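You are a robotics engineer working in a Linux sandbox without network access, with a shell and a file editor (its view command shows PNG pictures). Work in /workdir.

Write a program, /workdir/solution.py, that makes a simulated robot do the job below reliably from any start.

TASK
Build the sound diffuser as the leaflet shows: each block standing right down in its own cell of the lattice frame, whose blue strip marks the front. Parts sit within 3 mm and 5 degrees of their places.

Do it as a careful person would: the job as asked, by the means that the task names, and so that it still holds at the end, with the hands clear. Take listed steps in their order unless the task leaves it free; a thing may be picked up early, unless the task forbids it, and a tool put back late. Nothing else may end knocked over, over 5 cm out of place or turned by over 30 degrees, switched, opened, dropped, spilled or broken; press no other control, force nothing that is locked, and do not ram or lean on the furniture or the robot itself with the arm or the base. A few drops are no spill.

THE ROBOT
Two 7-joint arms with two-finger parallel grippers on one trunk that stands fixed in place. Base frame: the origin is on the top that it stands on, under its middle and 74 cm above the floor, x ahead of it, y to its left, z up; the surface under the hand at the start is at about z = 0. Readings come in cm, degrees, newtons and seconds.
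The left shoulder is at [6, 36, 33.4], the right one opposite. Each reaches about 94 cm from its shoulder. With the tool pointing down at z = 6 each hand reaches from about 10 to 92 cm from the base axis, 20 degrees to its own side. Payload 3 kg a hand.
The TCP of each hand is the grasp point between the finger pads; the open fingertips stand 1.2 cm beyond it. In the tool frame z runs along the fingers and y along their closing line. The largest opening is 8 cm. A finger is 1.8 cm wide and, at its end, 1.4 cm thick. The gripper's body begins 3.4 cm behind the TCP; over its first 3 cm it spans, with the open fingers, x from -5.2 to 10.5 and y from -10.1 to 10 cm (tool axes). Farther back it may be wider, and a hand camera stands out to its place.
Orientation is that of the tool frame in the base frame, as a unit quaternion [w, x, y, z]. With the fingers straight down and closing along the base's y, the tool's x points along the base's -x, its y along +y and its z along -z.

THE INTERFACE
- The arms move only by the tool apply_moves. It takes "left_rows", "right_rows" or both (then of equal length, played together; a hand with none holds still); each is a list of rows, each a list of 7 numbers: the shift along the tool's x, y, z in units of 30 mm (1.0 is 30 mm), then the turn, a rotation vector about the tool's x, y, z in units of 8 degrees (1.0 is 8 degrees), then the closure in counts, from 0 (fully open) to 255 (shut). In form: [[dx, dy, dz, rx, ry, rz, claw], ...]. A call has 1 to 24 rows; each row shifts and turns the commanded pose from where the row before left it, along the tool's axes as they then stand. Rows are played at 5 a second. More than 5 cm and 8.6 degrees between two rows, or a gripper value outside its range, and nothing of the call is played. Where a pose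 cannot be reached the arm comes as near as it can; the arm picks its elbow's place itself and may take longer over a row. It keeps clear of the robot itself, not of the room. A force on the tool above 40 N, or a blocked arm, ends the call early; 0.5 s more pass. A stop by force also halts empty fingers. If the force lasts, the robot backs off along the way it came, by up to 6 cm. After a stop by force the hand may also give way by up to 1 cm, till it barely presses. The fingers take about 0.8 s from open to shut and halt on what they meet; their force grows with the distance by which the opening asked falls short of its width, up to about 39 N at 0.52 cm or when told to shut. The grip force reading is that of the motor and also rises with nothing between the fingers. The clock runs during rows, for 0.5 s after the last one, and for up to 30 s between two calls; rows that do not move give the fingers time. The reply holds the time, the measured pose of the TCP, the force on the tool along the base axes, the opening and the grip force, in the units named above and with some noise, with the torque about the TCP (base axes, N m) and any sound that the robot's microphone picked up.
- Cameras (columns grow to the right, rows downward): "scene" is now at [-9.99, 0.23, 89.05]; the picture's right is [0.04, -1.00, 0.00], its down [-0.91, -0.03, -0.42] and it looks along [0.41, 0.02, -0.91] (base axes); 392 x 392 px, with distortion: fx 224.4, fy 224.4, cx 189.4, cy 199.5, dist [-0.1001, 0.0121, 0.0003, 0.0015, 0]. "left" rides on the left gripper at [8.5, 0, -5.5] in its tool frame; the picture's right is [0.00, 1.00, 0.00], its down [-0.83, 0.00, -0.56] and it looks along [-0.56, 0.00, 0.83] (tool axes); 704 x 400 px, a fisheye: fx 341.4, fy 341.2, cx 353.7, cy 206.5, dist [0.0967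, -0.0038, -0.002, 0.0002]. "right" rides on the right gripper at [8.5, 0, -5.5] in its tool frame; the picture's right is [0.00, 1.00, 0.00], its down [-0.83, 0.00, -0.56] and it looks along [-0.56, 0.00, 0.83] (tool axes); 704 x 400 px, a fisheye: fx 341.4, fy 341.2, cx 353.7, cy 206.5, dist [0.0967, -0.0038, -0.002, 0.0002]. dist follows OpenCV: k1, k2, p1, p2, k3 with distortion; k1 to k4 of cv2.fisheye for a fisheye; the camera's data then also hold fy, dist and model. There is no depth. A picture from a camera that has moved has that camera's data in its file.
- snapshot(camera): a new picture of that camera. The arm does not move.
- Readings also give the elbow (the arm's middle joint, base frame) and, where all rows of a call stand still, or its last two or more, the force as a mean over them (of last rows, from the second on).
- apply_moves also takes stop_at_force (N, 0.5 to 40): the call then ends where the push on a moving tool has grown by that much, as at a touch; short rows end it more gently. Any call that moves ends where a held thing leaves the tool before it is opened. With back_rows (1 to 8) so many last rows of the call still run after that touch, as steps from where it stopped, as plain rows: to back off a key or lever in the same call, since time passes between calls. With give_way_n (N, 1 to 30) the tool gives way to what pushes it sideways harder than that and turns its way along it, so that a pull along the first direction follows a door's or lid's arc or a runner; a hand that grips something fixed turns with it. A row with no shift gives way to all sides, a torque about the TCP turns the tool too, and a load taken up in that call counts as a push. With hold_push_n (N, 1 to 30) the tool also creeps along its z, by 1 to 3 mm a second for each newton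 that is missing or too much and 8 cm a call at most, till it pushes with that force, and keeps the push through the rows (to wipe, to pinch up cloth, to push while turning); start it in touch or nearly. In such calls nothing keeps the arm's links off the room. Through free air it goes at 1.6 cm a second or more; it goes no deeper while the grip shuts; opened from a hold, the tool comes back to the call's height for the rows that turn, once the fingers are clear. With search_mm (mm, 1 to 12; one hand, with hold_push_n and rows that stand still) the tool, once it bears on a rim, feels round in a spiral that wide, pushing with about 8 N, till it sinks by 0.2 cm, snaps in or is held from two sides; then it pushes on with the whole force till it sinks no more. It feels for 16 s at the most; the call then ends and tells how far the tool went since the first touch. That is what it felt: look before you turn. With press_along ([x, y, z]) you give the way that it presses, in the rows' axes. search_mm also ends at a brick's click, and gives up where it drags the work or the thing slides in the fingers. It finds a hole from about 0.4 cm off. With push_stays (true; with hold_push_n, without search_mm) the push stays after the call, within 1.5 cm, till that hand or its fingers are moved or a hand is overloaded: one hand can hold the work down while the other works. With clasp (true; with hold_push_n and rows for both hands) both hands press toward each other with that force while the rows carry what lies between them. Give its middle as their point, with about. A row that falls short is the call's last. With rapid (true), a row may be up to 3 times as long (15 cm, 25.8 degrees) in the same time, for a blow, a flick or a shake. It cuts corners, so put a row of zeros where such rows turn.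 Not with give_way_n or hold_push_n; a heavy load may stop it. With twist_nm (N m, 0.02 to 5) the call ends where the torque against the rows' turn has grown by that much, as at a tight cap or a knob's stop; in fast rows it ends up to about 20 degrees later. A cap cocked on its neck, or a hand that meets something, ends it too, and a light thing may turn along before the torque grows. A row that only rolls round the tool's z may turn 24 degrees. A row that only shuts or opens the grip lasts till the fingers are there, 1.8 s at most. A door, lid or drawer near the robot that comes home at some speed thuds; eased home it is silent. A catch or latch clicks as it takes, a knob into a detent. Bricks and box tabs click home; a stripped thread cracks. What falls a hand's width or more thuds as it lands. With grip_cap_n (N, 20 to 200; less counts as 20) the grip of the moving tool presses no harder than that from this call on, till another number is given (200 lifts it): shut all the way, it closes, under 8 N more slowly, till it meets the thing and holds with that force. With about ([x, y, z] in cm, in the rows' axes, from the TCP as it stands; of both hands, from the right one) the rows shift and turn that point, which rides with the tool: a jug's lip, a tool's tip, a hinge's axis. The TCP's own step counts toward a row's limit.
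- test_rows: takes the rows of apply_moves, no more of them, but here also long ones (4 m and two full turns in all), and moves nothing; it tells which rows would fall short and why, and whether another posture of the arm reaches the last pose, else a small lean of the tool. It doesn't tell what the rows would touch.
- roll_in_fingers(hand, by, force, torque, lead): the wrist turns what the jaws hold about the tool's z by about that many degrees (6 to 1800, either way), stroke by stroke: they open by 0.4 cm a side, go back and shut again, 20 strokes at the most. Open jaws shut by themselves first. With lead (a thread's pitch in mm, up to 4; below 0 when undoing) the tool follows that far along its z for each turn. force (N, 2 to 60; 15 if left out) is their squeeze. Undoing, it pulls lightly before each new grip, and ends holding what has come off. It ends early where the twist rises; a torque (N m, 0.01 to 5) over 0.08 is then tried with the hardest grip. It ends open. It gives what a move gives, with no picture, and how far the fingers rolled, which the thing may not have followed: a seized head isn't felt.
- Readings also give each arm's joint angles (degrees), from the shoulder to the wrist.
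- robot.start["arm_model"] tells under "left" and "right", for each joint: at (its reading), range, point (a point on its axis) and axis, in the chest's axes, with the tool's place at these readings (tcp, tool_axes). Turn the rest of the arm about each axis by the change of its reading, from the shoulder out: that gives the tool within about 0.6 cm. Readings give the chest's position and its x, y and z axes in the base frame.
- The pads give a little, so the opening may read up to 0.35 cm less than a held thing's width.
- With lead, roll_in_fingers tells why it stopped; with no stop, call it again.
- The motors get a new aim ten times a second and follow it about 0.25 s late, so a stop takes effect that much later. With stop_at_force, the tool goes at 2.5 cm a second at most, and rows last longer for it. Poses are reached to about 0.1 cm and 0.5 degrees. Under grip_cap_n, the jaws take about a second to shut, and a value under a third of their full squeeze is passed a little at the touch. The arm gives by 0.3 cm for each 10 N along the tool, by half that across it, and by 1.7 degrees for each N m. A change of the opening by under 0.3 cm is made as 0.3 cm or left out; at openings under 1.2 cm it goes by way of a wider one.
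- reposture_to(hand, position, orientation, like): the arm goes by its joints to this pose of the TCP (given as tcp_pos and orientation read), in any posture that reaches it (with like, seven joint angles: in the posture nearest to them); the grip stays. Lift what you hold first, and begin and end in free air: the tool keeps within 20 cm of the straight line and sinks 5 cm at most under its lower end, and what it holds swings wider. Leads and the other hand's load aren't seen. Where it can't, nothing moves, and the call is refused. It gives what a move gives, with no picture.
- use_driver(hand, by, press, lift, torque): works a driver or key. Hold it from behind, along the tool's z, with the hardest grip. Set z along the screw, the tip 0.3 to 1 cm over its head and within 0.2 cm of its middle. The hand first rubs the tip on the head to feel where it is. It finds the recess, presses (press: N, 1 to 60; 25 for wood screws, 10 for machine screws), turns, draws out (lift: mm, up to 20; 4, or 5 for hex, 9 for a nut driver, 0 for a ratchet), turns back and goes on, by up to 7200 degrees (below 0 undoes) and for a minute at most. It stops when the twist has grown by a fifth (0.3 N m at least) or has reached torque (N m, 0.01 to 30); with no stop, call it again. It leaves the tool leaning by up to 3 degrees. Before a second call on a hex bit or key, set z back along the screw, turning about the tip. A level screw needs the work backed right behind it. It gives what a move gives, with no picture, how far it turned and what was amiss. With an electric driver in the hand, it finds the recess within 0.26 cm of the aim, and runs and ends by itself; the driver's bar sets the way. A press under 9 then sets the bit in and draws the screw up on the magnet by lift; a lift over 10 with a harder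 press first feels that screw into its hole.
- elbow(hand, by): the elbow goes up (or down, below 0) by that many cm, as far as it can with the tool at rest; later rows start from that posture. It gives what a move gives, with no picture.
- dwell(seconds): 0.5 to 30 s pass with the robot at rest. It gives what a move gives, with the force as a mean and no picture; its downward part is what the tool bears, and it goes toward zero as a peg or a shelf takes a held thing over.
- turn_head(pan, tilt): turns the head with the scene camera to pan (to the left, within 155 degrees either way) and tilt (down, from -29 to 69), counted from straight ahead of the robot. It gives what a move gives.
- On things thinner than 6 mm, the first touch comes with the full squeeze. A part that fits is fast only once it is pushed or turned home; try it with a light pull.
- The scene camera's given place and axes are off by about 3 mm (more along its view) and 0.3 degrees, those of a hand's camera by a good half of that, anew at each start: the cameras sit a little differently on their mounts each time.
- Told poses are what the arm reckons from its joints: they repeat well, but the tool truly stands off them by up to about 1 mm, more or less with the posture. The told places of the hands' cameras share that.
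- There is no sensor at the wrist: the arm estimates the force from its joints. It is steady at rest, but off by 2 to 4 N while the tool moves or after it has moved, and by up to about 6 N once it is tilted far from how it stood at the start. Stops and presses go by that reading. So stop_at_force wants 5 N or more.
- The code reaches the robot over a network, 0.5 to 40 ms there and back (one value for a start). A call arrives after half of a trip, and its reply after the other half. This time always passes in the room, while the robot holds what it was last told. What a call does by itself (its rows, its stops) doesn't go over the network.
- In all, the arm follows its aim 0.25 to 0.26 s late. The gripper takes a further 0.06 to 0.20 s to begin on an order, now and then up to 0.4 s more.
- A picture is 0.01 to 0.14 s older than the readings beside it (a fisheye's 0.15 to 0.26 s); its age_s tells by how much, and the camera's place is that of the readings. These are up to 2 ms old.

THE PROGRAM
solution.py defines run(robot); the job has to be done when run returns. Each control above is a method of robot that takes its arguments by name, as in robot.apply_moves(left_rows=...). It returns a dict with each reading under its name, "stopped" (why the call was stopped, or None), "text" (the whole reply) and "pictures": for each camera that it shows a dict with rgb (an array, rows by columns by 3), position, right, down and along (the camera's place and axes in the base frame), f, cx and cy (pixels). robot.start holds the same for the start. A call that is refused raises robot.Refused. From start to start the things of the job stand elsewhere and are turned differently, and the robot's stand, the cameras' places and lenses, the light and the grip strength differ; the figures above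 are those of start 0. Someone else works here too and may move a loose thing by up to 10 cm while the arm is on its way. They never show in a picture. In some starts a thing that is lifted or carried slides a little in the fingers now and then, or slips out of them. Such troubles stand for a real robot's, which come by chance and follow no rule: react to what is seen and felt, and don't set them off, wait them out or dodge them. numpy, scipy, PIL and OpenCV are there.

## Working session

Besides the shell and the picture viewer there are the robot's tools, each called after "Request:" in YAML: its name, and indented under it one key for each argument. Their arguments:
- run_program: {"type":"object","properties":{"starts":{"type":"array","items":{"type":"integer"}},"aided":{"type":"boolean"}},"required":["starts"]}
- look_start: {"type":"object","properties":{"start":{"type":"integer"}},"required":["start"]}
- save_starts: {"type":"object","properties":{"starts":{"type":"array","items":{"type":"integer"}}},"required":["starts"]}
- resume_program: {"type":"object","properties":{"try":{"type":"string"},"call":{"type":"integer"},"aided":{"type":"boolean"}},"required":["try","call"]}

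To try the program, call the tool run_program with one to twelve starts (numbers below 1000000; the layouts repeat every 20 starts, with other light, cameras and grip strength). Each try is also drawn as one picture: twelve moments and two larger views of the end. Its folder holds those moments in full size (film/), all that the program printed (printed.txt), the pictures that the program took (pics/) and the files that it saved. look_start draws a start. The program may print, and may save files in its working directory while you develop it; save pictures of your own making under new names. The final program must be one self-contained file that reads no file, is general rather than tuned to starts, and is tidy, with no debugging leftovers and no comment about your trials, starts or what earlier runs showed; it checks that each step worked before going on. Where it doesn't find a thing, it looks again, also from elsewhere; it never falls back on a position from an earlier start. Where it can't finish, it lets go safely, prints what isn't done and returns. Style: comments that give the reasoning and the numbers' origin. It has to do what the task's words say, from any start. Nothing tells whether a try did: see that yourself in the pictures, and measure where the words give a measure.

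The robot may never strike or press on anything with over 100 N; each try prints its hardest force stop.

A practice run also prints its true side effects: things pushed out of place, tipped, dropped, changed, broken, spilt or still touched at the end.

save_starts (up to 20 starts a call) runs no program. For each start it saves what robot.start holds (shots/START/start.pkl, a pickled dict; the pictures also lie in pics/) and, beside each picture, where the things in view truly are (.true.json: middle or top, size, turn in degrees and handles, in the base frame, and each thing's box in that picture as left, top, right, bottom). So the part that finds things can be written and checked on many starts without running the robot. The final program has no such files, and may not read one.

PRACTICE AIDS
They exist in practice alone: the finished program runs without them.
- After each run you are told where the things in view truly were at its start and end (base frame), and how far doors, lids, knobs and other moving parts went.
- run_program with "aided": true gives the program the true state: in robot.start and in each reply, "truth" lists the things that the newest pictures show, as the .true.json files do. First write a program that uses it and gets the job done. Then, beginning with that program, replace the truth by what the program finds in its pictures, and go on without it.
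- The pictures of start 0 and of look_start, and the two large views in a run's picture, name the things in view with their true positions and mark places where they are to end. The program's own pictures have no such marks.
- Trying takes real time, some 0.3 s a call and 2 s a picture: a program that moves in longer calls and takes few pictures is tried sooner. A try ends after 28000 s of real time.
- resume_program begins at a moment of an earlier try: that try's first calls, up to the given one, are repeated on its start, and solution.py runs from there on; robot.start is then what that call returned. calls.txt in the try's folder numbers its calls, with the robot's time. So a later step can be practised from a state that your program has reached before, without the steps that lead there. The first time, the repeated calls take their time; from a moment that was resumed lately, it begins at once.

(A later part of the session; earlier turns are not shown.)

```bash
cd /workdir && cat src/a_geometry.py src/d_arm.py
```

```text
"""Build the sound diffuser: sixteen blocks into a lattice frame, as the leaflet shows.

The program finds the frame, reads the plan off the leaflet, calibrates each arm against the
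lattice, and then sets the blocks in, the short ones first. A cell leaves a block 1 mm of play
on each side, so every block is measured again in the fingers before it is lowered, and is
lowered by feel. Lengths are in cm, angles in degrees, forces in N.
"""
import collections
import functools
import itertools

import cv2
import numpy as np
from scipy.ndimage import gaussian_filter, gaussian_filter1d
from scipy.spatial.transform import Rotation

# The kit, as measured. The lengths stand in the order of the leaflet's steps.
SIDE, ROUNDING = 3.8, 0.1         # a block's width, and the radius of its edges
LENGTH = {"white": 4.5, "orange": 7.0, "teal": 9.5, "black": 12.0}
PITCH, WALL = 4.4, 0.4            # of the lattice; a cell is 4.0 wide
FLOOR, RIM = 1.5, 3.0             # heights of the cells' floor and of the walls' tops
STRIP_LENGTH, STRIP_AHEAD = 17.2, 9.9   # the blue strip, and its distance from the frame's middle
JIG_HALF, JIG_TOP = 11.8, 1.8     # the screwed-down jig that holds the frame
SHEET = (43.0, 30.5)              # the leaflet's width and height
SHEET_LEAN = 30.0                 # it leans back this far from the vertical
PLAN_PITCH = 2.3                  # the squares of its view "from above"
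PLAN_OFF_MIDDLE = 13.0            # that view's middle lies this far right of the sheet's

# The robot, from its description.
SHOULDER = (6.0, 36.0, 33.4)
FULL_OPENING, SHUT = 8.0, 255     # in cm, and in the gripper's counts
FINGERTIP = 1.2                   # the tips stand this far beyond the TCP
CAMERA_IN_TOOL = np.array([8.5, 0.0, -5.5])
TOOL_DOWN = np.diag([-1.0, 1.0, -1.0])
UP = np.array([0.0, 0.0, 1.0])
HEADINGS = (0, 90, 180, 270)


# ---------------------------------------------------------------- geometry

def turned(x=0.0, y=0.0, z=0.0):
    """The matrix of a rotation vector given in degrees."""
    return Rotation.from_rotvec([x, y, z], degrees=True).as_matrix()


def rotation_vector(matrix):
    return Rotation.from_matrix(matrix).as_rotvec(degrees=True)


def wrapped(angle):
    return (angle + 180) % 360 - 180


def unit(vectors):
    return vectors / (np.linalg.norm(vectors, axis=-1, keepdims=True) + 1e-12)


class Pose:
    """A place and three axes (the columns of a matrix); a @ b is b as seen from a's parent."""

    def __init__(self, place=(0, 0, 0), axes=np.eye(3)):
        self.place, self.axes = np.array(place, float), np.array(axes, float)

    def __matmul__(self, other):
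        return Pose(self.apply(other.place), self.axes @ other.axes)

    def apply(self, points):
        return np.asarray(points) @ self.axes.T + self.place

    def inverse(self):
        return Pose(-self.place @ self.axes, self.axes.T)

    def shifted(self, by):
        return Pose(self.place + by, self.axes)

    def at_height(self, z):
        return Pose([self.place[0], self.place[1], z], self.axes)

    def nudged(self, change):
        """Shifted along and turned about its own axes by six numbers."""
        return self @ Pose(change[:3], turned(*change[3:]))

    def jogged(self, change):
        """Shifted along and turned on the spot about its parent's axes by six numbers."""
        return Pose(self.place + change[:3], turned(*change[3:]) @ self.axes)

    def distance(self, other):
        """How far apart two poses are, counting a turn by what it moves at 10 cm."""
        return np.linalg.norm(self.apply(10 * np.eye(3)) - other.apply(10 * np.eye(3)), axis=1).max()

    @property
    def heading(self):
        """The turn about the vertical, read off the y axis (a tool's closing line)."""
        return np.degrees(np.arctan2(-self.axes[0, 1], self.axes[1, 1]))

    @property
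    def tilt(self):
        """How far the z axis (a tool's fingers) is from pointing straight down."""
        return np.degrees(np.arccos(np.clip(-self.axes[2, 2], -1, 1)))


def tool_pose(place, heading, pitch=0.0):
    """Fingers down. At heading 0 they close along y and the camera is on the robot's side."""
    return Pose(place, turned(z=heading) @ TOOL_DOWN @ turned(y=pitch))


class Box:
    def __init__(self, pose, half):
        self.pose, self.half = pose, np.array(half, float)

    @staticmethod
    def between(low, high):
        low, high = np.array(low, float), np.array(high, float)
        return Box(Pose((low + high) / 2), np.abs(high - low) / 2)

    def carried_by(self, pose):
        return Box(pose @ self.pose, self.half)

    def corners(self):
        return self.pose.apply(np.array(list(itertools.product((-1, 1), repeat=3))) * self.half)


class Block(Box):
    """A block; its z axis runs along its length."""

    def __init__(self, colour, pose):
        super().__init__(pose, [SIDE / 2, SIDE / 2, LENGTH[colour] / 2])
        self.colour = colour

    @staticmethod
    def standing(colour, foot, heading):
        return Block(colour, Pose(foot + UP * LENGTH[colour] / 2, turned(z=heading)))

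    def carried_by(self, pose):
        return Block(self.colour, pose @ self.pose)

    @property
    def top(self):
        return self.pose.apply([0, 0, self.half[2]])

    @property
    def foot(self):
        return self.pose.apply([0, 0, -self.half[2]])

    @property
    def lean(self):
        return min(self.pose.tilt, 180 - self.pose.tilt)


# The eight turns that leave a block looking as it did.
LIKE_TURNS = [Pose(axes=turned(x=flip) @ turned(z=heading)) for flip in (0, 180) for heading in HEADINGS]


@functools.lru_cache
def hand_boxes(opening):
    """The gripper in its tool frame: pads, slanting fingers, body, camera boom, wrist."""
    boxes = []
    for side in (-1, 1):
        inner = side * opening / 2
        boxes.append(Box.between([-0.9, inner, -0.6], [0.9, inner + side * 1.5, FINGERTIP]))
        boxes.append(Box.between([-1.1, inner, -3.4], [1.1, inner + side * 2.7, -0.6]))
    return boxes + [Box.between([-2.6, -10.2, -11.0], [2.6, 10.2, -3.4]),
                    Box.between([-5.3, -1.8, -9.0], [10.6, 1.8, -4.3]),
                    Box.between([-6.0, -6.0, -24.0], [6.0, 6.0, -10.5])]


def carried(boxes, pose):
    return [box.carried_by(pose) for box in boxes]


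def stacked(boxes):
    return (np.array([box.pose.place for box in boxes]), np.array([box.pose.axes for box in boxes]),
            np.array([box.half for box in boxes]))


def gaps(boxes, obstacles, plenty):
    """Each obstacle's least gap to some boxes (up to plenty), by separating axes; below 0 is overlap."""
    least = np.full(len(obstacles), plenty, float)
    if not obstacles:
        return least
    (place_a, axes_a, half_a), (place_b, axes_b, half_b) = stacked(boxes), stacked(obstacles)
    reach_a = (np.abs(axes_a) * half_a[:, None]).sum(2)
    reach_b = (np.abs(axes_b) * half_b[:, None]).sum(2)
    apart = np.abs(place_a[:, None] - place_b) - reach_a[:, None] - reach_b
    a, b = np.nonzero(apart.max(2) < plenty)
    if len(a):
        rows_a, rows_b = axes_a[a].transpose(0, 2, 1), axes_b[b].transpose(0, 2, 1)
        crossed = np.cross(rows_a[:, :, None], rows_b[:, None]).reshape(-1, 9, 3)
        tests = unit(np.concatenate([rows_a, rows_b, crossed], 1))
        gap = (np.abs((tests * (place_a[a] - place_b[b])[:, None]).sum(2))
               - (np.abs(tests @ axes_a[a]) * half_a[a][:, None]).sum(2)
               - (np.abs(tests @ axes_b[b]) * half_b[b][:, None]).sum(2))
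        gap[np.abs(tests).sum(2) < 0.5] = -np.inf       # parallel edges give no axis
        np.minimum.at(least, b, gap.max(1))
    return least


def clearance(boxes, obstacles, plenty=3.0):
    return gaps(boxes, obstacles, plenty).min(initial=plenty)

# ---------------------------------------------------------------- the arms

class Trouble(Exception):
    """A step went wrong in a way that another look and another try may mend."""


class Arm:
    """One arm, with its gripper and its camera. Its poses are corrected by its calibration."""

    def __init__(self, robot, name):
        self.robot, self.name, self.side = robot, name, 1 if name == "left" else -1
        self.readings, self.claw = robot.start, 0
        self.mount, self.offset, self.gap, self.table = Pose(), Pose(), np.zeros(3), None

    def read(self, what):
        return self.readings[f"{self.name}_{what}"]

    @property
    def pose(self):
        w, x, y, z = self.read("orientation")
        return self.offset @ Pose(self.read("tcp_pos") + self.gap, Rotation.from_quat([x, y, z, w]).as_matrix())

    @property
    def opening(self):
        return self.read("grip_width")

    @property
    def holds_block(self):
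        """The pads give a little, so a held block reads up to 0.35 under its width."""
        return self.claw == SHUT and SIDE - 0.45 < self.opening < SIDE + 0.15

    def bearing(self, pose):
        return np.degrees(np.arctan2(pose.place[1] - SHOULDER[1] * self.side, pose.place[0] - SHOULDER[0]))

    def wrist(self, pose):
        """About how far the last joint stands from the middle of its range (-209 to 119) there."""
        return wrapped(pose.heading - self.bearing(pose) + 45 * self.side)

    def between(self, start, goal, stride=3.5, swing=8.0):
        """Poses on the straight way to a goal, turning the way round that the wrist allows."""
        turn = self.wrist(goal) - self.wrist(start) + wrapped(self.bearing(goal) - self.bearing(start))
        rest = rotation_vector(start.axes.T @ turned(z=-turn) @ goal.axes)
        shift = goal.place - start.place
        count = 1 + int(max(np.linalg.norm(shift) / stride, (abs(turn) + np.linalg.norm(rest)) / swing))
        return [Pose(start.place + part * shift, turned(z=part * turn) @ start.axes @ turned(*part * rest))
                for part in np.arange(1, count + 1) / count]

    def rows(self, poses):
        steps = [last.inverse() @ pose for last, pose in zip([self.pose, *poses], poses)]
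        return {f"{self.name}_rows": [[*map(float, step.place / 3), *map(float, rotation_vector(step.axes) / 8),
                                       self.claw] for step in steps]}

    def reaches(self, route):
        poses = [pose for start, goal in zip([self.pose, *route], route)
                 for pose in self.between(start, goal, 25.0, 60.0)]
        reply = self.robot.test_rows(**self.rows(poses[:24]))
        note("test", reply["text"][:200]) #DEV
        return "fall short" not in reply["text"]

    def move(self, goal, feel=None, stride=3.5):
        """Go straight to a pose; with feel, only till a touch of that force. Tells if it got through."""
        while True:
            poses = self.between(self.pose, goal, stride)
            self.readings = self.robot.apply_moves(**self.rows(poses[:24]),
                                                   **({"stop_at_force": feel} if feel else {}))
            note("move", self.name, goal.place, round(goal.heading), "err", (self.pose.place - goal.place) * 10, rotation_vector(self.pose.axes @ goal.axes.T), self.read("ft_force"), self.opening, self.readings["stopped"]) #DEV
            if self.claw == SHUT and self.opening < SIDE - 1:
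                raise Trouble("the block slipped out of the fingers")
            if self.readings["stopped"] or len(poses) <= 24:
                return not self.readings["stopped"]

    def follow(self, route, feel=None):
        for goal in route:
            if goal is not route[-1] and goal.distance(self.pose) < 0.4:
                continue
            if not self.move(goal, feel):
                raise Trouble(self.readings["stopped"])
            if np.linalg.norm(self.pose.place - goal.place) > 1.5:
                raise Trouble("the arm fell short")

    def repose(self, goal, like):
        """Go by the joints to a pose, in the posture nearest to some joint angles."""
        if np.abs(np.subtract(self.read("joint angles"), like)).max() < 8:
            return
        # Such a move may sink 5 cm under its lower end, and has to pass over the leaflets.
        if self.pose.place[2] < 32:
            self.follow([self.pose.at_height(33)])
        x, y, z, w = map(float, Rotation.from_matrix(goal.axes).as_quat())
        self.readings = self.robot.reposture_to(hand=self.name, position=goal.place.tolist(),
                                                orientation=[w, x, y, z], like=like)
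        note("repose", self.name, self.read("joint angles"), self.readings["stopped"]) #DEV

    def draw_back(self):
        """From the start's pose over the leaflets' tops (27 cm), away from the wall, and only then up."""
        clear = self.pose.at_height(max(self.pose.place[2], 30))
        back = clear.shifted([min(0, 50 - clear.place[0]), 0, 0])
        self.follow([clear, back], feel=12)
        self.follow([back.at_height(36)])

    def park(self):
        """Out to the side, with the shoulder's narrow face toward the work."""
        self.repose(tool_pose([44, 68 * self.side, 40], 0), [43, -40, -67, 119, -37, 82, -11])

    def get_ready(self):
        """Elbow up, and the camera looking down on the middle of the table."""
        self.repose(camera_pose([30, 8 * self.side, 43], -90 * self.side, 25), [60, -11, 0, 127, -12, 86, -27])

    def strain(self, pose):
        """From 0 for an easy pose to 1 and more for one that is hardly to be reached."""
        # The wrist's middle lies 21 cm behind the TCP and 8.8 cm off the tool's axis. The arm can
        # hold it 20 to 72 cm from the shoulder.
        across = (np.array([SHOULDER[0], SHOULDER[1] * self.side, SHOULDER[2]]) - pose.place) @ pose.axes
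        stretch = np.hypot(np.hypot(*across[:2]) - 8.8, across[2] + 21)
        return max(0, (24 - stretch) / 4, (stretch - 64) / 8) + (self.wrist(pose) / 170) ** 4

    def trim(self, goal, point):
        """Bring a point of the tool's frame over its place at the goal.

        The arm's aim moves in steps of 1 mm, so only shifts by whole steps land where they should.
        """
        for _ in range(3):
            self.rest()
            miss = (goal.apply(point) - self.pose.apply(point)) * [1, 1, 0]
            note("trim", miss * 10) #DEV
            if np.abs(miss).max() < 0.058 or not self.move(self.pose.shifted(miss.round(1)), feel=8):
                break

    def rest(self):
        self.readings = self.robot.dwell(seconds=0.6)

    def feel_in(self):
        """Press down gently, and feel round in a small spiral till what is held sinks in."""
        self.readings = self.robot.apply_moves(**self.rows([self.pose] * 2), hold_push_n=8, search_mm=3,
                                               press_along=(-UP @ self.pose.axes).tolist())
        note("feel_in", str(self.readings["stopped"])[30:90], self.readings.get(f"the {self.name} tool went since the first touch"), self.read("ft_force")) #DEV

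    def grip(self, opening):
        self.claw = round(SHUT * (1 - opening / FULL_OPENING))
        self.readings = self.robot.apply_moves(**{f"{self.name}_rows": [[0] * 6 + [self.claw]]})
        note("grip", opening, self.opening, self.read("gripper_force"), self.read("ft_force"), self.readings["stopped"]) #DEV

    def look(self):
        # A picture is up to 0.26 s older than the pose that comes with it, so the arm rests first.
        self.rest()
        view = View(self.robot.snapshot(camera=self.name)["pictures"][self.name])
        # The camera's told place and the tool's differ by a millimetre; the camera's is calibrated.
        self.gap += view.told.place - (self.offset.inverse() @ self.pose).apply(CAMERA_IN_TOOL)
        view.pose = self.offset @ view.told @ self.mount
        view.fingers = carried(hand_boxes(self.opening)[:4], self.pose)
        if self.table is None:
            self.table = view.table_hue()
        view.table = self.table
        keep("view", pose=view.pose, fingers=view.fingers, table=view.table, tool=self.pose) #DEV
        return view


def camera_pose(place, heading, pitch=0.0):
    """The tool's pose that brings its camera to a place. At a pitch of 34 that looks straight down."""
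    return tool_pose(place, heading, pitch) @ Pose(-CAMERA_IN_TOOL)
```

```bash
cd /workdir && sed -n 1,400p src/e_job.py
```

```text
# ---------------------------------------------------------------- the job

TABLE = Box.between([-100, -100, -5], [100, 100, 0])
LEAST_ROOM = 0.25                 # the hand's box model and the fitted poses are good to about this
LET_GO = 4.8                      # the opening that frees a block without touching its neighbours
STAND_OFF = 4.2                   # backed off this far from the deepest grip, the tips are 1 cm over the block
CARRY_ROOM = 3.0                  # round a carried block, as it may slide in the fingers

# hold is the tool's pose in the block's axes. A grasp leads either straight to a cell, or to a spot aside.
Grasp = collections.namedtuple("Grasp", "merit arm block hold opening to_cell in_way")


class GiveUp(Exception):
    """The job cannot be finished."""


def holds_on(block):
    """The ways to have a block between the fingers: (turn of its axes, TCP, pitch, opening, merit)."""
    half = block.half[2]
    for turn in LIKE_TURNS:
        upward = (block.pose @ turn).axes[2]
        if block.lean < 25:
            # A deep grip outlasts a slide; a shallow one keeps the hand over taller neighbours.
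            # Deeper than 2 cm, the block's top leaves the camera's picture.
            points = [((0, 0, half - depth), merit) for depth, merit
                      in ((2.0, 0.8), (1.5, 0.7), (1.0, 0.4), (0.6, 0.1), (0.2, -0.5)) if upward[2] > 0]
        else:
            points = [((0.8 * np.sign(upward[0]), 0, along), 0.5) for along in (half - 1.5, 0.0)]
        for (point, merit), pitch, opening in itertools.product(points, range(-120, 121, 12), (5.6, 4.7)):
            yield turn, point, pitch, opening, merit + 0.25 * (opening - 5.6)


def backed_off(pose, distance):
    """As steeply up as the fingers can go without moving sideways against what is between them."""
    closing = pose.axes[:, 1]
    return pose.shifted(unit(UP - closing * closing[2]) * distance)


class Job:
    def __init__(self, robot):
        self.robot = robot
        self.arms = [Arm(robot, "left"), Arm(robot, "right")]
        self.arm = self.arms[1]           # the one at work
        self.frame = self.plan = None
        # The camera mast's round foot, its bracket and its pole, the arms' feet, and the wall's foam.
        self.fixed = [Box.between([-5, -4.5, 0], [4.5, 4.5, 5]), Box.between([-6, -2.7, 0], [8.1, 2.7, 10.3]),
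                      Box(Pose([-4, 0, 45], turned(y=-8)), [2.5, 2.0, 36]),
                      *(Box(Pose([3, SHOULDER[1] * side, 15]), [10, 8, 15]) for side in (1, -1)),
                      Box.between([65, -100, 0], [80, 100, 100])]
        self.loose, self.placed, self.spots = [], {}, []
        self.held = None                  # the block in the fingers, in the tool's frame
        self.last_seen = np.zeros(3)      # where the block in work was last known to be
        self.tried = []                   # the poses of all grasps so far
        self.random = np.random.default_rng(0)

    def obstacles(self, but=None):
        return [box for box in [*self.fixed, *self.loose, *self.placed.values()] if box is not but]

    def free_cells(self, colour):
        return [cell for cell in self.plan if self.plan[cell] == colour and cell not in self.placed]

    def missing(self, colour):
        return len(self.free_cells(colour)) - sum(block.colour == colour for block in self.loose)

    def seated(self, cell, frame=None):
        """The block that belongs in a cell, where it belongs."""
        colour = self.plan[cell]
        middle = [(1.5 - cell[0]) * PITCH, (1.5 - cell[1]) * PITCH, FLOOR + LENGTH[colour] / 2]
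        return Block(colour, (frame or self.frame) @ Pose(middle))

    def is_seated(self, block, cell):
        """The task allows 3 mm and 5 degrees; a block caught on the rim stands 1.5 cm too high."""
        return np.linalg.norm(block.pose.place - self.seated(cell).pose.place) < 0.3 and block.lean < 3.5

    # ------------------------------------------------------------ getting about

    def route(self, goal, lowest, by_middle):
        """Up or down, across, and down: the lowest clear way to a pose, or None."""
        start, obstacles = self.arm.pose, [TABLE, *self.obstacles()]
        hand = hand_boxes(SIDE if self.held else FULL_OPENING)
        margins = [1.5 if isinstance(box, Block) else 0.2 for box in obstacles]   # fixed boxes are generous

        def clear(pose):
            return ((gaps(carried(hand, pose), obstacles, 1.5) >= margins).all()
                    and not (self.held and clearance([self.held.carried_by(pose)], obstacles) < CARRY_ROOM - 0.2))

        for height in np.arange(max(lowest, goal.place[2]), 46, 1.5):
            first, last = start.at_height(height), goal.at_height(height)
            corners = [[30, 0]] if by_middle else [[start.place[0], goal.place[1]], [goal.place[0], start.place[1]]]
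            ways = [[first, Pose([*corner, height], end.axes), last] for corner in corners for end in (goal, start)]
            for way in ways if by_middle else [[first, last], *ways]:
                if clear(first) and all(clear(pose) for a, b in zip(way, way[1:])
                                        for pose in self.arm.between(a, b, 2.0)):
                    return [*way, goal]
        return None

    def way_to(self, goal, *then):
        """A clear route to a pose, if the arm can go along it and on through some more poses."""
        for lowest, by_middle in ((0, False), (0, True), (30, False)):
            way = self.route(goal, lowest, by_middle)
            if way and self.arm.reaches([*way, *then]):
                return way
        return None

    def take_turn(self, arm):
        """Only one arm is over the table at a time."""
        if arm is not self.arm:
            self.arm.park()
            self.arm = arm
        arm.get_ready()

    def looks_from(self, goals):
        """Pictures from those of some poses that the arm can get to."""
        for goal in goals:
            way = self.way_to(goal)
            if way:
                self.arm.follow(way)
                yield self.arm.look()

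    def overlook(self, arm):
        """Two pictures from high up, which take in the middle and this arm's half of the table."""
        self.take_turn(arm)
        return [arm.look(), *self.looks_from([camera_pose([30, 26 * arm.side, 43], -90 * arm.side, 25)])]

    def look_round(self, point):
        """Up to three close pictures of a place, from different sides."""
        aimed = Pose([point[0], point[1], 0])
        poses = [aimed @ Pose(axes=turned(z=heading)) @ camera_pose([-10, 0, max(point[2], 6) + 22], 0, 10)
                 for heading in range(0, 360, 45)]
        self.take_turn(min(self.arms, key=lambda arm: sorted(map(arm.strain, poses))[4] + 0.2 * (arm is not self.arm)))
        poses = sorted((pose for pose in poses if self.arm.strain(pose) < 1.2), key=self.arm.wrist)
        return list(itertools.islice(self.looks_from(poses[::2] + poses[1::2]), 3))

    # ------------------------------------------------------------ getting to know the scene

    def seek_frame(self, views):
        elsewhere = (camera_pose([x, y, 40], heading, 15) for x, y, heading in ((18, 0, 0), (30, -12, 90), (42, 0, 180)))
        self.frame = next(filter(None, map(find_frame, itertools.chain(views, self.looks_from(elsewhere)))), None)
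        if not self.frame:
            raise GiveUp("the frame was not found")
        self.fixed += [Box(self.frame @ Pose(UP * RIM / 2), [2 * PITCH + WALL / 2] * 2 + [RIM / 2]),
                       Box(self.frame @ Pose(UP * JIG_TOP / 2), [JIG_HALF, JIG_HALF, JIG_TOP / 2])]

    def read_leaflet(self):
        for view in self.looks_from(self.frame @ camera_pose([x, y, z], 0, pitch) for x, y, z, pitch
                                    in ((3, -12, 33, 0), (0, -4, 34, 0), (-4, -10, 36, -10), (6, -18, 36, 5))):
            reading = read_plan(view, self.frame)
            if reading:
                self.plan, sheet = reading
                self.fixed.append(sheet)
                return
        raise GiveUp("the leaflet could not be read")

    def calibrate_arm(self, high_view):
        """Pictures of the lattice from all round, with the fingertips 3 cm over the tallest block."""
        arm, views = self.arm, [high_view]
        for turn in (0, 25):
            views += self.looks_from(
                self.frame @ Pose(axes=turned(z=turn)) @ camera_pose([x, y * arm.side, 22], heading * arm.side)
                for x, y, heading in ((11, 0, -180), (0, 12, -90), (-11, 0, 0), (-6, -9, 30)))
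            mount, offset, share = calibrate(views, self.frame, [])
            note("calib", len(views), mount.place, rotation_vector(mount.axes), offset.apply(self.frame.place) - self.frame.place, rotation_vector(offset.axes), share) #DEV
            if len(views) > 3 and share > 0.6:
                arm.mount, arm.offset = mount, offset
                return
        raise GiveUp(f"the {arm.name} camera's pictures do not fit the lattice")

    def prepare(self):
        for arm in self.arms:
            arm.draw_back()
        overviews = []
        for arm in self.arms:
            views = self.overlook(arm)
            if not self.frame:
                self.seek_frame(views)
                self.read_leaflet()
            self.calibrate_arm(views[0])
            for view in views:
                view.pose = arm.offset @ view.told @ arm.mount
            overviews += views
        for colour in ("teal", "orange", "black", "white"):     # the plainest first: they hide the others
            self.loose += find_standing(colour, overviews, self.obstacles(), 4)
        note("loose", [(b.colour[0], b.pose.place[:2].round(1).tolist(), round(float(b.q), 2)) for b in self.loose]) #DEV
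        self.last_seen = self.frame.place
        self.hunt(overviews)
        self.spots = bare_spots(overviews, self.obstacles())

    def survey(self):
        """Look over the table again: keep the loose blocks that are where they were, and hunt for the rest."""
        views = [view for arm in sorted(self.arms, key=lambda arm: arm is not self.arm) for view in self.overlook(arm)]
        for block in list(self.loose):
            fitted, quality = confirm(block, views, self.obstacles(but=block))
            if quality < LEAST_QUALITY:
                note("gone", block.colour, block.pose.place, quality) #DEV
                self.loose.remove(block)
            else:
                block.pose = fitted.pose
        self.hunt(views)

    def hunt(self, overviews):
        """Find the blocks that are missing, however they lie, by close looks at all that has their colour."""
        close = {}

        def views_near(point):
            place = next((place for place in close if np.hypot(*(point - place)[:2]) < 8), tuple(point))
            if place not in close:
                close[place] = self.look_round(point)
            return close[place]

        for colour in ("teal", "orange", "black", "white"):
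            for _ in range(self.missing(colour)):
                views = overviews + views_near(self.last_seen)
                for point in itertools.islice(likely_points(colour, views, self.obstacles(), self.last_seen), 6):
                    block, quality = find_fallen(colour, point, overviews + views_near(point), self.obstacles(), self.random)
                    note("hunt", colour, point, block.pose.place, "lean", block.lean, "q", quality, len(views_near(point))) #DEV
                    if quality > LEAST_QUALITY:
                        cells = [cell for cell in self.free_cells(colour) if self.is_seated(block, cell)]
                        if cells:
                            self.placed[cells[0]] = self.seated(cells[0])
                        else:
                            self.loose.append(block)
                        break

    # ------------------------------------------------------------ choosing

    def room(self, boxes, but=None):
        """The loose blocks that are in the way of some boxes, and the room (up to 1 cm) without those."""
        obstacles = [TABLE, *self.obstacles(but)]
        gap = gaps(boxes, obstacles, 1.0)
        in_way = {box for box, room in zip(obstacles, gap) if room < LEAST_ROOM and box in self.loose}
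        return in_way, min(room for box, room in zip(obstacles, gap) if box not in in_way)

    def settings(self, arm, held, but=None):
        """The ways to seat a held block in a free cell, the best first: (merit, cell, pose, in_way)."""
        ways = []
        for cell in self.free_cells(held.colour):
            seated = self.seated(cell)
            covering = {block for block in self.loose if block is not but and clearance([seated], [block]) < 0}
            for pose in (seated.pose @ turn @ held.pose.inverse() for turn in LIKE_TURNS):
                # Tilted further, the camera no longer sees both the block's top and a side.
                if pose.tilt < 28 and (strain := arm.strain(pose.at_height(12))) < 1.5:
                    in_way, room = self.room(carried(hand_boxes(LET_GO), pose), but)
                    if room > LEAST_ROOM:
                        ways.append((room - strain - 2 * len(in_way | covering), cell, pose, in_way | covering))
        return sorted(ways, key=lambda way: -way[0])

    def grasps(self, block, to_seat):
        """All grasps of a block that nothing hinders but other loose blocks. Each extra carry costs 2."""
        settings = functools.cache(lambda arm, point, pitch: self.settings(
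            arm, Block(block.colour, tool_pose(point, 0, pitch).inverse()), block) if to_seat and abs(pitch) < 28 else [])
        for turn, point, pitch, opening, merit in holds_on(block):
            grip = tool_pose(point, 0, pitch)
            pose, hand = block.pose @ turn @ grip, hand_boxes(opening)
            if pose.tilt > 62 or clearance(carried(hand[4:], pose), [block]) < LEAST_ROOM:
                continue
            in_way, room = self.room(carried(hand, pose) + carried(hand, backed_off(pose, STAND_OFF)), block)
            if room < LEAST_ROOM:
                continue
            stands_up = abs(pitch) <= 60 and clearance(carried(hand, grip.shifted(UP * block.half[2])), [TABLE]) > 0.3
            merit += room - 2 * len(in_way) - max(pose.tilt, abs(pitch) * stands_up) / 30
            # If the block is still here after a grasp from this side, that one failed: prefer another.
            merit -= 2 * sum(pose.distance(tried) < 3 for tried in self.tried)
            for arm in self.arms:
                strain = arm.strain(pose.shifted(UP * STAND_OFF))
                if strain > 2.5:
                    continue
                for seating, _, _, hindering in settings(arm, point, pitch)[:1]:
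                    yield Grasp(merit - strain + min(seating - 0.6, 0), arm, block, turn @ grip, opening, True,
                                in_way | hindering)
                yield Grasp(merit - strain - (2.5 if stands_up else 5), arm, block, turn @ grip, opening, False, in_way)

    def choose(self, blocks, to_seat, waiting=()):
        """The best grasp of one of some blocks, or of what stands in its way; with the route to it."""
        grasps = [grasp for block in blocks for grasp in self.grasps(block, to_seat)
                  if not grasp.in_way & set(waiting)]
        # Among grasps of about the same merit, the arm at work comes first.
        grasps.sort(key=lambda grasp: (-(grasp.merit // 0.6), grasp.arm is not self.arm, -grasp.merit))
        out_of_reach, stuck = [], set()
        for grasp in grasps:
            pose = grasp.block.pose @ grasp.hold
            if grasp.in_way & stuck or any(arm is grasp.arm and pose.distance(other) < 1.2 for arm, other in out_of_reach):
                continue
            self.take_turn(grasp.arm)
            near = backed_off(pose, STAND_OFF)
            hover = near.at_height(max(16.0, near.place[2] + 3))
            way = self.way_to(hover, near, pose, hover)
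            if not way:
                out_of_reach.append((grasp.arm, pose))
                continue
            note("choose", grasp.arm.name, grasp.block.colour, grasp.block.pose.place, round(pose.heading), "tilt", round(pose.tilt), "depth", grasp.block.half[2] - abs(grasp.hold.place[2]), grasp.opening, "merit", grasp.merit, "cell" if grasp.to_cell else "ASIDE", "in_way", len(grasp.in_way), "failed", len(out_of_reach)) #DEV
            if not grasp.in_way:
                return grasp, way
            choice = len(waiting) < 3 and self.choose(grasp.in_way, False, (*waiting, grasp.block))
            if choice:
                return choice
            stuck |= grasp.in_way
        return None

    # ------------------------------------------------------------ taking

    def sight(self, block):
        """Look at a loose block, and bring its pose up to date. Tells whether it is there."""
        view, others = self.arm.look(), self.obstacles(but=block)
        fitted, share = fit_block(block, [view], others, STANDS)
        note("sight", (fitted.pose.place - block.pose.place) * 10, rotation_vector(fitted.pose.axes @ block.pose.axes.T), round(share, 2)) #DEV
        keep("sight", block=block, others=others) #DEV
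        if share > 0.5:
            block.pose = fitted.pose
        return share > 0.35

    def take(self, grasp, way):
        arm, block = self.arm, grasp.block
        self.last_seen = block.pose.place
        arm.grip(FULL_OPENING)
        arm.follow(way)
        self.sight(block)
        arm.grip(grasp.opening)
        self.tried.append(block.pose @ grasp.hold)
        arm.follow([backed_off(block.pose @ grasp.hold, STAND_OFF)], feel=9)
        # Someone may have moved it while the hand came down.
        if not self.sight(block):
            self.loose.remove(block)
            raise Trouble("the block is not where it was")
        arm.follow([backed_off(block.pose @ grasp.hold, STAND_OFF - 0.5), block.pose @ grasp.hold], feel=8)
        arm.grip(0)
        self.loose.remove(block)
        if not arm.holds_block:
            raise Trouble("the fingers did not close on the block")
        self.held = block.carried_by(arm.pose.inverse())

    def measure(self):
        """Look at the block in the fingers, and bring its pose there up to date."""
        view, old = self.arm.look(), self.held
        keep("measure", block=self.held.carried_by(self.arm.pose), others=self.obstacles(), frame=self.frame) #DEV
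        self.held, share = fit_held(self.held, self.arm.pose, view, self.obstacles())
        note("measure", "SLID" if self.held.pose.distance(old.pose) > 0.5 else "", self.held.pose.place, "chg", (self.held.pose.place - old.pose.place) * 10, rotation_vector(self.held.pose.axes @ old.pose.axes.T), round(share, 2)) #DEV
        return view

    def aligned(self, target):
        """The tool's pose that brings the held block to a pose, by the least turn."""
        return min((target @ turn @ self.held.pose.inverse() for turn in LIKE_TURNS),
                   key=lambda pose: np.linalg.norm(pose.axes - self.arm.pose.axes))

    def let_go(self):
        self.held, self.last_seen = None, self.arm.pose.place
        self.arm.grip(max(LET_GO, min(self.arm.opening + 0.8, FULL_OPENING)))
        self.arm.follow([backed_off(self.arm.pose, STAND_OFF + 0.3)])

    # ------------------------------------------------------------ setting aside

    def restings(self):
        """The ways to set the held block down on the table, the best first: (block, tool's pose)."""
        arm, colour, obstacles, ways = self.arm, self.held.colour, self.obstacles(), []
        # A good spot has a hand's width of space round it, and is not close under a shoulder.
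        worth = [clearance([Box(Pose(spot + UP), [1, 1, 1])], obstacles, 11.0) / 4
                 + min(0, np.hypot(spot[0] - SHOULDER[0], abs(spot[1]) - SHOULDER[1]) - 32) / 6 for spot in self.spots]
        for index in np.argsort(worth)[::-1][:50]:
            for heading, (rest, height, merit) in itertools.product(range(0, 180, 30), (
                    (np.eye(3), LENGTH[colour] / 2, 5), (turned(y=90), SIDE / 2, 0))):
                block = Block(colour, Pose(self.spots[index] + UP * height, turned(z=heading) @ rest))
                for pose in (block.pose @ turn @ self.held.pose.inverse() for turn in LIKE_TURNS):
                    if pose.tilt < 65 and abs(pose.axes[2, 1]) < 0.5:
                        ways.append((merit + worth[index] - 2 * arm.strain(pose), block, pose))
        for _, block, pose in sorted(ways, key=lambda way: -way[0]):
            hand = carried(hand_boxes(LET_GO), pose)
            if clearance(hand + [block], obstacles) > 1.0 and clearance(hand, [TABLE]) > LEAST_ROOM:
                yield block, pose

    def carry_aside(self):
        out_of_reach = []
        for block, pose in self.restings():
            if all(pose.distance(other) > 7 for other in out_of_reach):
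                way = self.way_to(pose.shifted(UP * CARRY_ROOM), pose)
                if way:
                    note("aside", block.pose.place, round(block.lean), round(pose.heading), round(pose.tilt), "failed", len(out_of_reach)) #DEV
                    self.arm.follow(way)
                    return block
                out_of_reach.append(pose)
        raise Trouble("there is no spot to set the block down")

    def set_aside(self):
        """Set the held block down where there is room, upright if the grip allows it."""
        arm, block = self.arm, self.carry_aside()
        self.measure()
        pose = self.aligned(block.pose)
        arm.follow([pose.shifted(UP * 2)], feel=8)
        arm.move(pose.shifted(-UP * 0.8), feel=7, stride=0.3)
        note("down", self.held.carried_by(arm.pose).pose.place - block.pose.place) #DEV
        self.let_go()
        if not self.sight(block):
            raise Trouble("the block did not stay where it was set down")
        self.loose.append(block)

    # ------------------------------------------------------------ setting in

    def carry_to_cell(self):
        """Bring the held block over a free cell of its colour, if this grip allows that. Tells which."""
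        for _, cell, goal, in_way in self.settings(self.arm, self.held):
            around = [block.top[2] for other, block in self.placed.items()
```

```bash
cd /workdir && sed -n 400,500p src/e_job.py; cat src/c_blocks.py
```

```text
            around = [block.top[2] for other, block in self.placed.items()
                      if max(abs(other[0] - cell[0]), abs(other[1] - cell[1])) == 1]
            way = not in_way and self.way_to(goal.shifted(UP * (max([RIM, *around]) + CARRY_ROOM - FLOOR)), goal)
            if way:
                note("carry", cell, round(goal.heading), "height", way[0].place[2], len(way), "merit", _) #DEV
                dev_drop(self, way) #DEV
                self.arm.follow(way)
                return cell
        return None

    def lower_into(self, cell):
        """Line the held block up by a picture of it and of the lattice, and lower it. Tells if it went in."""
        arm, before = self.arm, self.held.pose
        view = self.measure()
        if self.held.pose.distance(before) > 0.8:       # it has slid: the hand needs another pose
            return False
        frame = frame_as_seen(view, self.frame, [self.held.carried_by(arm.pose), *self.loose, *self.placed.values()])
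        goal = self.aligned(self.seated(cell, frame).pose)
        foot = min((self.held.top, self.held.foot), key=lambda end: goal.apply(end)[2])
        arm.follow([goal.at_height(arm.pose.place[2])])
        arm.trim(goal, foot)
        if not arm.move(arm.pose.at_height(goal.place[2] + RIM + 0.4 - FLOOR), feel=8):
            return False
        arm.trim(goal, foot)
        # The aim lies under the cell's floor, so that the move always ends by touch.
        arm.move(arm.pose.at_height(goal.place[2] - 1.3), feel=7, stride=0.3)
        note("foot", arm.pose.apply(foot), (arm.pose.apply(foot) - self.seated(cell).foot) * 10) #DEV
        if arm.pose.apply(foot)[2] > FLOOR + 0.5:
            arm.feel_in()
            note("foot2", arm.pose.apply(foot), (arm.pose.apply(foot) - self.seated(cell).foot) * 10) #DEV
        return arm.pose.apply(foot)[2] < RIM - 0.8

    def set_in(self):
        """Seat the held block. Tells whether it is out of the hand."""
        for _ in range(4):
            cell = self.carry_to_cell()
            if not cell:
                break
            if self.lower_into(cell):
                self.let_go()
                view, others = self.arm.look(), self.obstacles()
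                block, share = fit_block(self.seated(cell), [view], others, (0.2, 0.2, 0.5, 1, 1, 3))
                keep("placed", block=self.seated(cell), others=others, frame=self.frame) #DEV
                note("placed", (block.pose.place - self.seated(cell).pose.place) * 10, block.lean, share) #DEV
                if share < 0.4 or not self.is_seated(block, cell):
                    raise Trouble("the block does not stand right in its cell")
                self.placed[cell] = self.seated(cell)
                return True
        return False

    # ------------------------------------------------------------ the whole

    def recover(self):
        """After a trouble, get the hand empty and up, and find out where everything is."""
        if self.held and self.arm.holds_block:
            self.arm.follow([self.arm.pose.shifted(UP * CARRY_ROOM)])
            self.measure()
            self.set_aside()
        elif self.arm.claw == SHUT:
            self.let_go()
        self.survey()

    def step(self, colour):
        """Seat one block of a colour, or do one of the moves that lead to that."""
        choice = self.choose([block for block in self.loose if block.colour == colour], True)
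        if not choice:
            raise Trouble(f"no {colour} block can be taken")
        self.take(*choice)
        if not (choice[0].to_cell and self.set_in()):
            self.set_aside()

    def build(self):
        trouble = None
        for colour in LENGTH:
            attempts = collections.Counter()
            while free := len(self.free_cells(colour)):
                attempts[free] += 1
                if attempts[free] > 10:
                    raise GiveUp(trouble or f"no {colour} block could be brought to its cell")
                try:
                    if trouble:
                        self.recover()
                    else:
                        self.step(colour)
                    trouble = None
                except (Trouble, self.robot.Refused) as error:
                    note("TROUBLE", error) #DEV
                    trouble = error


def run(robot):
    job = Job(robot)
    try:
        job.prepare()
        job.build()
    except GiveUp as reason:
        print("Not done:", reason)
    job.arm.park()

# ---------------------------------------------------------------- the blocks

DBG = [] #DEV
@functools.lru_cache
def border_samples(colour):
    """Points along the border of a block's faces: place, face normal, outward, along."""
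    half, axis, samples = np.array([SIDE, SIDE, LENGTH[colour]]) / 2, np.eye(3), []
    for normal, outward, along in itertools.permutations(range(3)):
        for a, b in itertools.product((-1, 1), repeat=2):
            for at in np.linspace(0.7 - half[along], half[along] - 0.7, 4 if along < 2 else 6):
                place = half * (a * axis[normal] + b * axis[outward]) + at * axis[along]
                samples.append((place, a * axis[normal], b * axis[outward], axis[along]))
    return np.array(samples).transpose(1, 0, 2)


def evidence(colour, places, axes, views, others, inset):
    """For each of many poses of a block, two figures up to 1: how far its colour is right just inside
    the borders of its faces, and how much more the picture changes across them than within."""
    border, normals, outwards = (np.einsum("nij,mj->nmi", axes, part) for part in border_samples(colour)[:3])
    border = border + places[:, None]
    # White's shaded faces look like the table; of any block, one face looks up by 0.58 or more.
    telling = normals[..., 2] > (0.55 if colour == "white" else -1)
    sums = np.zeros((4, len(places)))
    for view in views:
        weight = (normals * unit(view.pose.place - border)).sum(2)
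        used = weight > 0.1
        used[used] = view.sees((border - inset * outwards)[used], others)
        deep, inner, outer = (view.hues_at(border[used] + step * inset * outwards[used]) for step in (-2.5, -1, 1))
        change = (np.abs(inner - outer) - np.abs(inner - deep)) @ [1, 0.7, 0.7]
        tone, edge = np.zeros((2, *used.shape))
        tone[used], edge[used] = likeness(colour, inner - view.table), np.clip(change / 0.2, -0.5, 1)
        sums += (np.array([tone * telling, telling, edge, np.ones_like(edge)]) * weight * used).sum(2)
    return sums[0] / (sums[1] + 2), sums[2] / (sums[3] + 4)       # what is hardly seen cannot score high


def block_scores(colour, places, axes, views, others, inset=0.3):
    tone, edge = evidence(colour, places, axes, views, others, inset)
    return tone * (0.3 + 0.7 * edge)


def block_score(block, views, others):
    return block_scores(block.colour, block.pose.place[None], block.pose.axes[None], views, others, 0.2)[0]


def fit_block(block, views, others, spread, reaches=(0.5, 0.3, 0.15, 0.1)):
    """Fit a block to the edges in the pictures. Returns it, and the share of edges borne out.

    spread says how far it may shift along and turn about the base's axes; reaches are in cm.
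    """
    border, normals, outwards, alongs = border_samples(block.colour)

    def misses(values):
        pose = block.pose.jogged(values)
        return np.concatenate([edges.misses(view.project(pose.apply(places))) for view, places, edges in measured])

    values = np.zeros(6)
    for reach in reaches:
        pose, measured, pixels = block.pose.jogged(values), [], 0
        for view in views:
            to_eye = unit(view.pose.place - pose.apply(border)) @ pose.axes
            facing, next_facing = (normals * to_eye).sum(1)[:, None], (outwards * to_eye).sum(1)[:, None]
            # The edges are rounded: an outline lies where the line of sight grazes the rounding.
            bulge = np.where(next_facing < 0, facing * outwards - next_facing * normals, normals + outwards)
            places = border + ROUNDING * (unit(bulge) - normals - outwards)
            # An edge between two faces counts once, and only if both look wide enough to part it
            # from the outline.
            used = ((facing > 0) & ((next_facing < 0) | ((next_facing > 0.15) & (facing > next_facing))))[:, 0]
            used &= view.sees(pose.apply(places), others)
            if used.any():
                pixels = max(2, round(reach * view.focal[0] / np.linalg.norm(view.pose.place - pose.place)))
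                measured.append((view, places[used], Edges(
                    view, pose.apply(places[used]), 0.3 * alongs[used] @ pose.axes.T,
                    outwards[used] @ pose.axes.T, pixels)))
        if not measured:
            return block, 0.0
        weights = np.concatenate([edges.weight for _, _, edges in measured])
        values = adjust(misses, weights, values, spread, pixels / 2)
    share = (weights * (np.abs(misses(values)) < 1.2)).sum() / max(len(weights), 16)
    DBG[:] = [measured, misses(values), weights] #DEV
    return Block(block.colour, block.pose.jogged(values)), share


LEAST_QUALITY = 0.3
STANDS = (1.0, 1.0, 0.1, 0.3, 0.3, 15.0)     # the spread of a block that stands on something level


def fit_held(held, tool, view, others):
    """A block's pose in the tool's frame, and the share of its edges borne out.

    It may have slid and turned between the pads, so all such poses are tried; the best few are fitted.
    """
    x, z, pitch = (part.ravel() for part in np.meshgrid(np.arange(-2.4, 2.5, 0.2), np.arange(-0.8, 3.1, 0.2),
                                                        np.arange(-39, 40, 3)))
    turns = Rotation.from_rotvec(np.outer(pitch, [0, 1, 0]), degrees=True).as_matrix()
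    places, axes = turns @ held.pose.place + np.c_[x, 0 * x, z], turns @ held.pose.axes
    pinched = (np.abs(np.einsum("ni,nij->nj", [0, 0, 0.9] - places, axes)) < held.half + 0.4).all(1)
    places, axes = tool.apply(places[pinched]), tool.axes @ axes[pinched]
    scores = evidence(held.colour, places, axes, [view], others, 0.15)[1]
    starts = [held.carried_by(tool)]
    for _ in range(8):
        best = scores.argmax()
        starts.append(Block(held.colour, Pose(places[best], axes[best])))
        scores[np.linalg.norm(places - places[best], axis=1) + 2 * np.linalg.norm(axes - axes[best], axis=(1, 2)) < 0.8] = -1
    fits = [fit_block(start, [view], others, (0.3, 0.3, 0.3, 2, 2, 1)) for start in starts]
    # Wrong poses reach a share of 0.8 too, so the pose known before gives way only to a clearly better one.
    block, share = max(fits, key=lambda fit: fit[1] + 0.12 * (fit is fits[0]))
    return block.carried_by(tool.inverse()), share


def best_standing(colour, foot, views, others, reach):
    """The best upright pose within reach of a foot point."""
    steps = np.linspace(-reach, reach, 5)
    poses = [Block.standing(colour, foot + [x, y, 0], heading).pose
             for x, y, heading in itertools.product(steps, steps, range(0, 90, 15))]
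    places, axes = np.array([pose.place for pose in poses]), np.array([pose.axes for pose in poses])
    return Block(colour, poses[block_scores(colour, places, axes, views, others).argmax()])


def confirm(block, views, others, spread=STANDS):
    """The block fitted to the pictures, and how well its edges and its colour bear that out."""
    block, share = fit_block(block, views, others, spread)
    return block, share * block_score(block, views, others)


def find_standing(colour, views, others, count):
    """Up to count blocks of a colour that stand on the table, besides the things already known."""
    x, y = grid(np.arange(-6, 62, 0.4), np.arange(-48, 48, 0.4))
    tops = np.stack([x, y, LENGTH[colour] + 0 * x], -1)
    total, seen = 0, 0.3
    for view in views:
        sees = view.sees(tops)
        total, seen = total + sees * likeness(colour, view.hues_at(tops) - view.table), seen + sees
    # A top is a patch of its colour, not a wide field of it like the floor beyond the table.
    promise = cv2.GaussianBlur(cv2.blur(total / seen, (7, 7)), (0, 0), 1.5) - cv2.blur(total / seen, (31, 31))
    guesses = []
    while promise.max() > 0.25 and len(guesses) < 24:
        foot = tops.reshape(-1, 3)[promise.argmax()] * [1, 1, 0]
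        promise[np.hypot(x - foot[0], y - foot[1]) < 2.2] = 0
        if clearance([Box(Pose(foot + 2 * UP), [1.0, 1.0, 1.9])], others) > 0:
            guess = best_standing(colour, foot, views, others, 1.0)
            guesses.append((block_score(guess, views, others), guess))
    found = []
    for _, guess in sorted(guesses, key=lambda pair: -pair[0]):
        if len(found) < count and clearance([guess], others + found) > -0.8:
            block, quality = confirm(guess, views, others + found)
            block.q = quality #DEV
            if quality > LEAST_QUALITY:
                found.append(block)
    return found


def likely_points(colour, views, others, near):
    """Points in space that look like this colour in all pictures, the likeliest first."""
    points = np.stack(np.meshgrid(np.arange(-6.0, 62), np.arange(-48.0, 49), np.arange(1.0, 20), indexing="ij"), -1)
    total, seen = 0, 0.5
    for view in views:
        sees = view.sees(points, others)
        total, seen = total + sees * likeness(colour, view.hues_at(points) - view.table), seen + sees
    promise = gaussian_filter((total / seen) ** 2, 0.8) / (1 + np.linalg.norm(points - near, axis=-1) / 25)
    while promise.max() > 0.03:
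        point = points.reshape(-1, 3)[promise.argmax()]
        promise[np.linalg.norm(points - point, axis=-1) < 5] = 0
        yield point


def find_fallen(colour, point, views, others, random):
    """The block, in any pose, that takes in a point and is borne out best, and its quality.

    Many poses are drawn, half of them flat on a face, and then ever closer ones round the best.
    """
    half, count = np.array([SIDE, SIDE, LENGTH[colour]]) / 2, 2000
    flat = (Rotation.from_rotvec(np.outer(random.uniform(0, np.pi, count), UP))
            * Rotation.from_rotvec(np.outer(random.random(count) < 0.75, [0, np.pi / 2, 0])))
    turns = Rotation.concatenate([flat, Rotation.random(count, random)])
    places = point - turns.apply(random.uniform(-1, 1, (2 * count, 3)) * half)
    for inset, shift, swing in ((0.8, 0.7, 10), (0.6, 0.5, 8), (0.5, 0.4, 6), (0.4, 0.25, 4), (0.3, 0.15, 2), (0.3, 0, 0)):
        axes = turns.as_matrix()
        places[:, 2] = np.maximum(places[:, 2], np.abs(axes[:, 2]) @ half)      # not under the table
        best = np.argsort(-block_scores(colour, places, axes, views, others, inset))[:40].repeat(16)
        fresh = (np.arange(len(best)) % 16 > 0)[:, None]
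        places = places[best] + fresh * random.normal(0, shift, (len(best), 3))
        turns = Rotation.from_rotvec(fresh * random.normal(0, swing, (len(best), 3)), degrees=True) * turns[best]
    fits = [confirm(Block(colour, Pose(place, axes)), views, others, (1, 1, 1, 10, 10, 10))
            for place, axes in zip(places[::64], turns.as_matrix()[::64])]
    # Two blocks cannot be in one place: that is a known block seen again.
    blocks = [box for box in others if isinstance(box, Block)]
    return max(((block, quality * (clearance([block], blocks) > -0.6)) for block, quality in fits),
               key=lambda fit: fit[1])


def bare_spots(views, known):
    """Places on the table, in easy reach, with nothing unknown within 7 cm: there it has its own hue."""
    x, y = grid(np.arange(5.0, 57), np.arange(-48.0, 49))
    points = np.stack([x, y, 0 * x], -1)
    seen = np.array([view.sees(points, known, 1.5) for view in views])
    hues = np.array([view.hues_at(points) - view.table for view in views])
    odd = (seen & (np.abs(hues[..., 1] - hues[..., 0]) > 0.25)).sum(0) > seen.sum(0) / 2
    bare = cv2.distanceTransform(np.pad(~odd, 1).astype(np.uint8), cv2.DIST_L2, 3)[1:-1, 1:-1] > 7
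    easy = np.hypot(x - SHOULDER[0], np.abs(y) - SHOULDER[1]) > 23
    return points[bare & easy & (x % 3 == 0) & (y % 3 == 0)]
```

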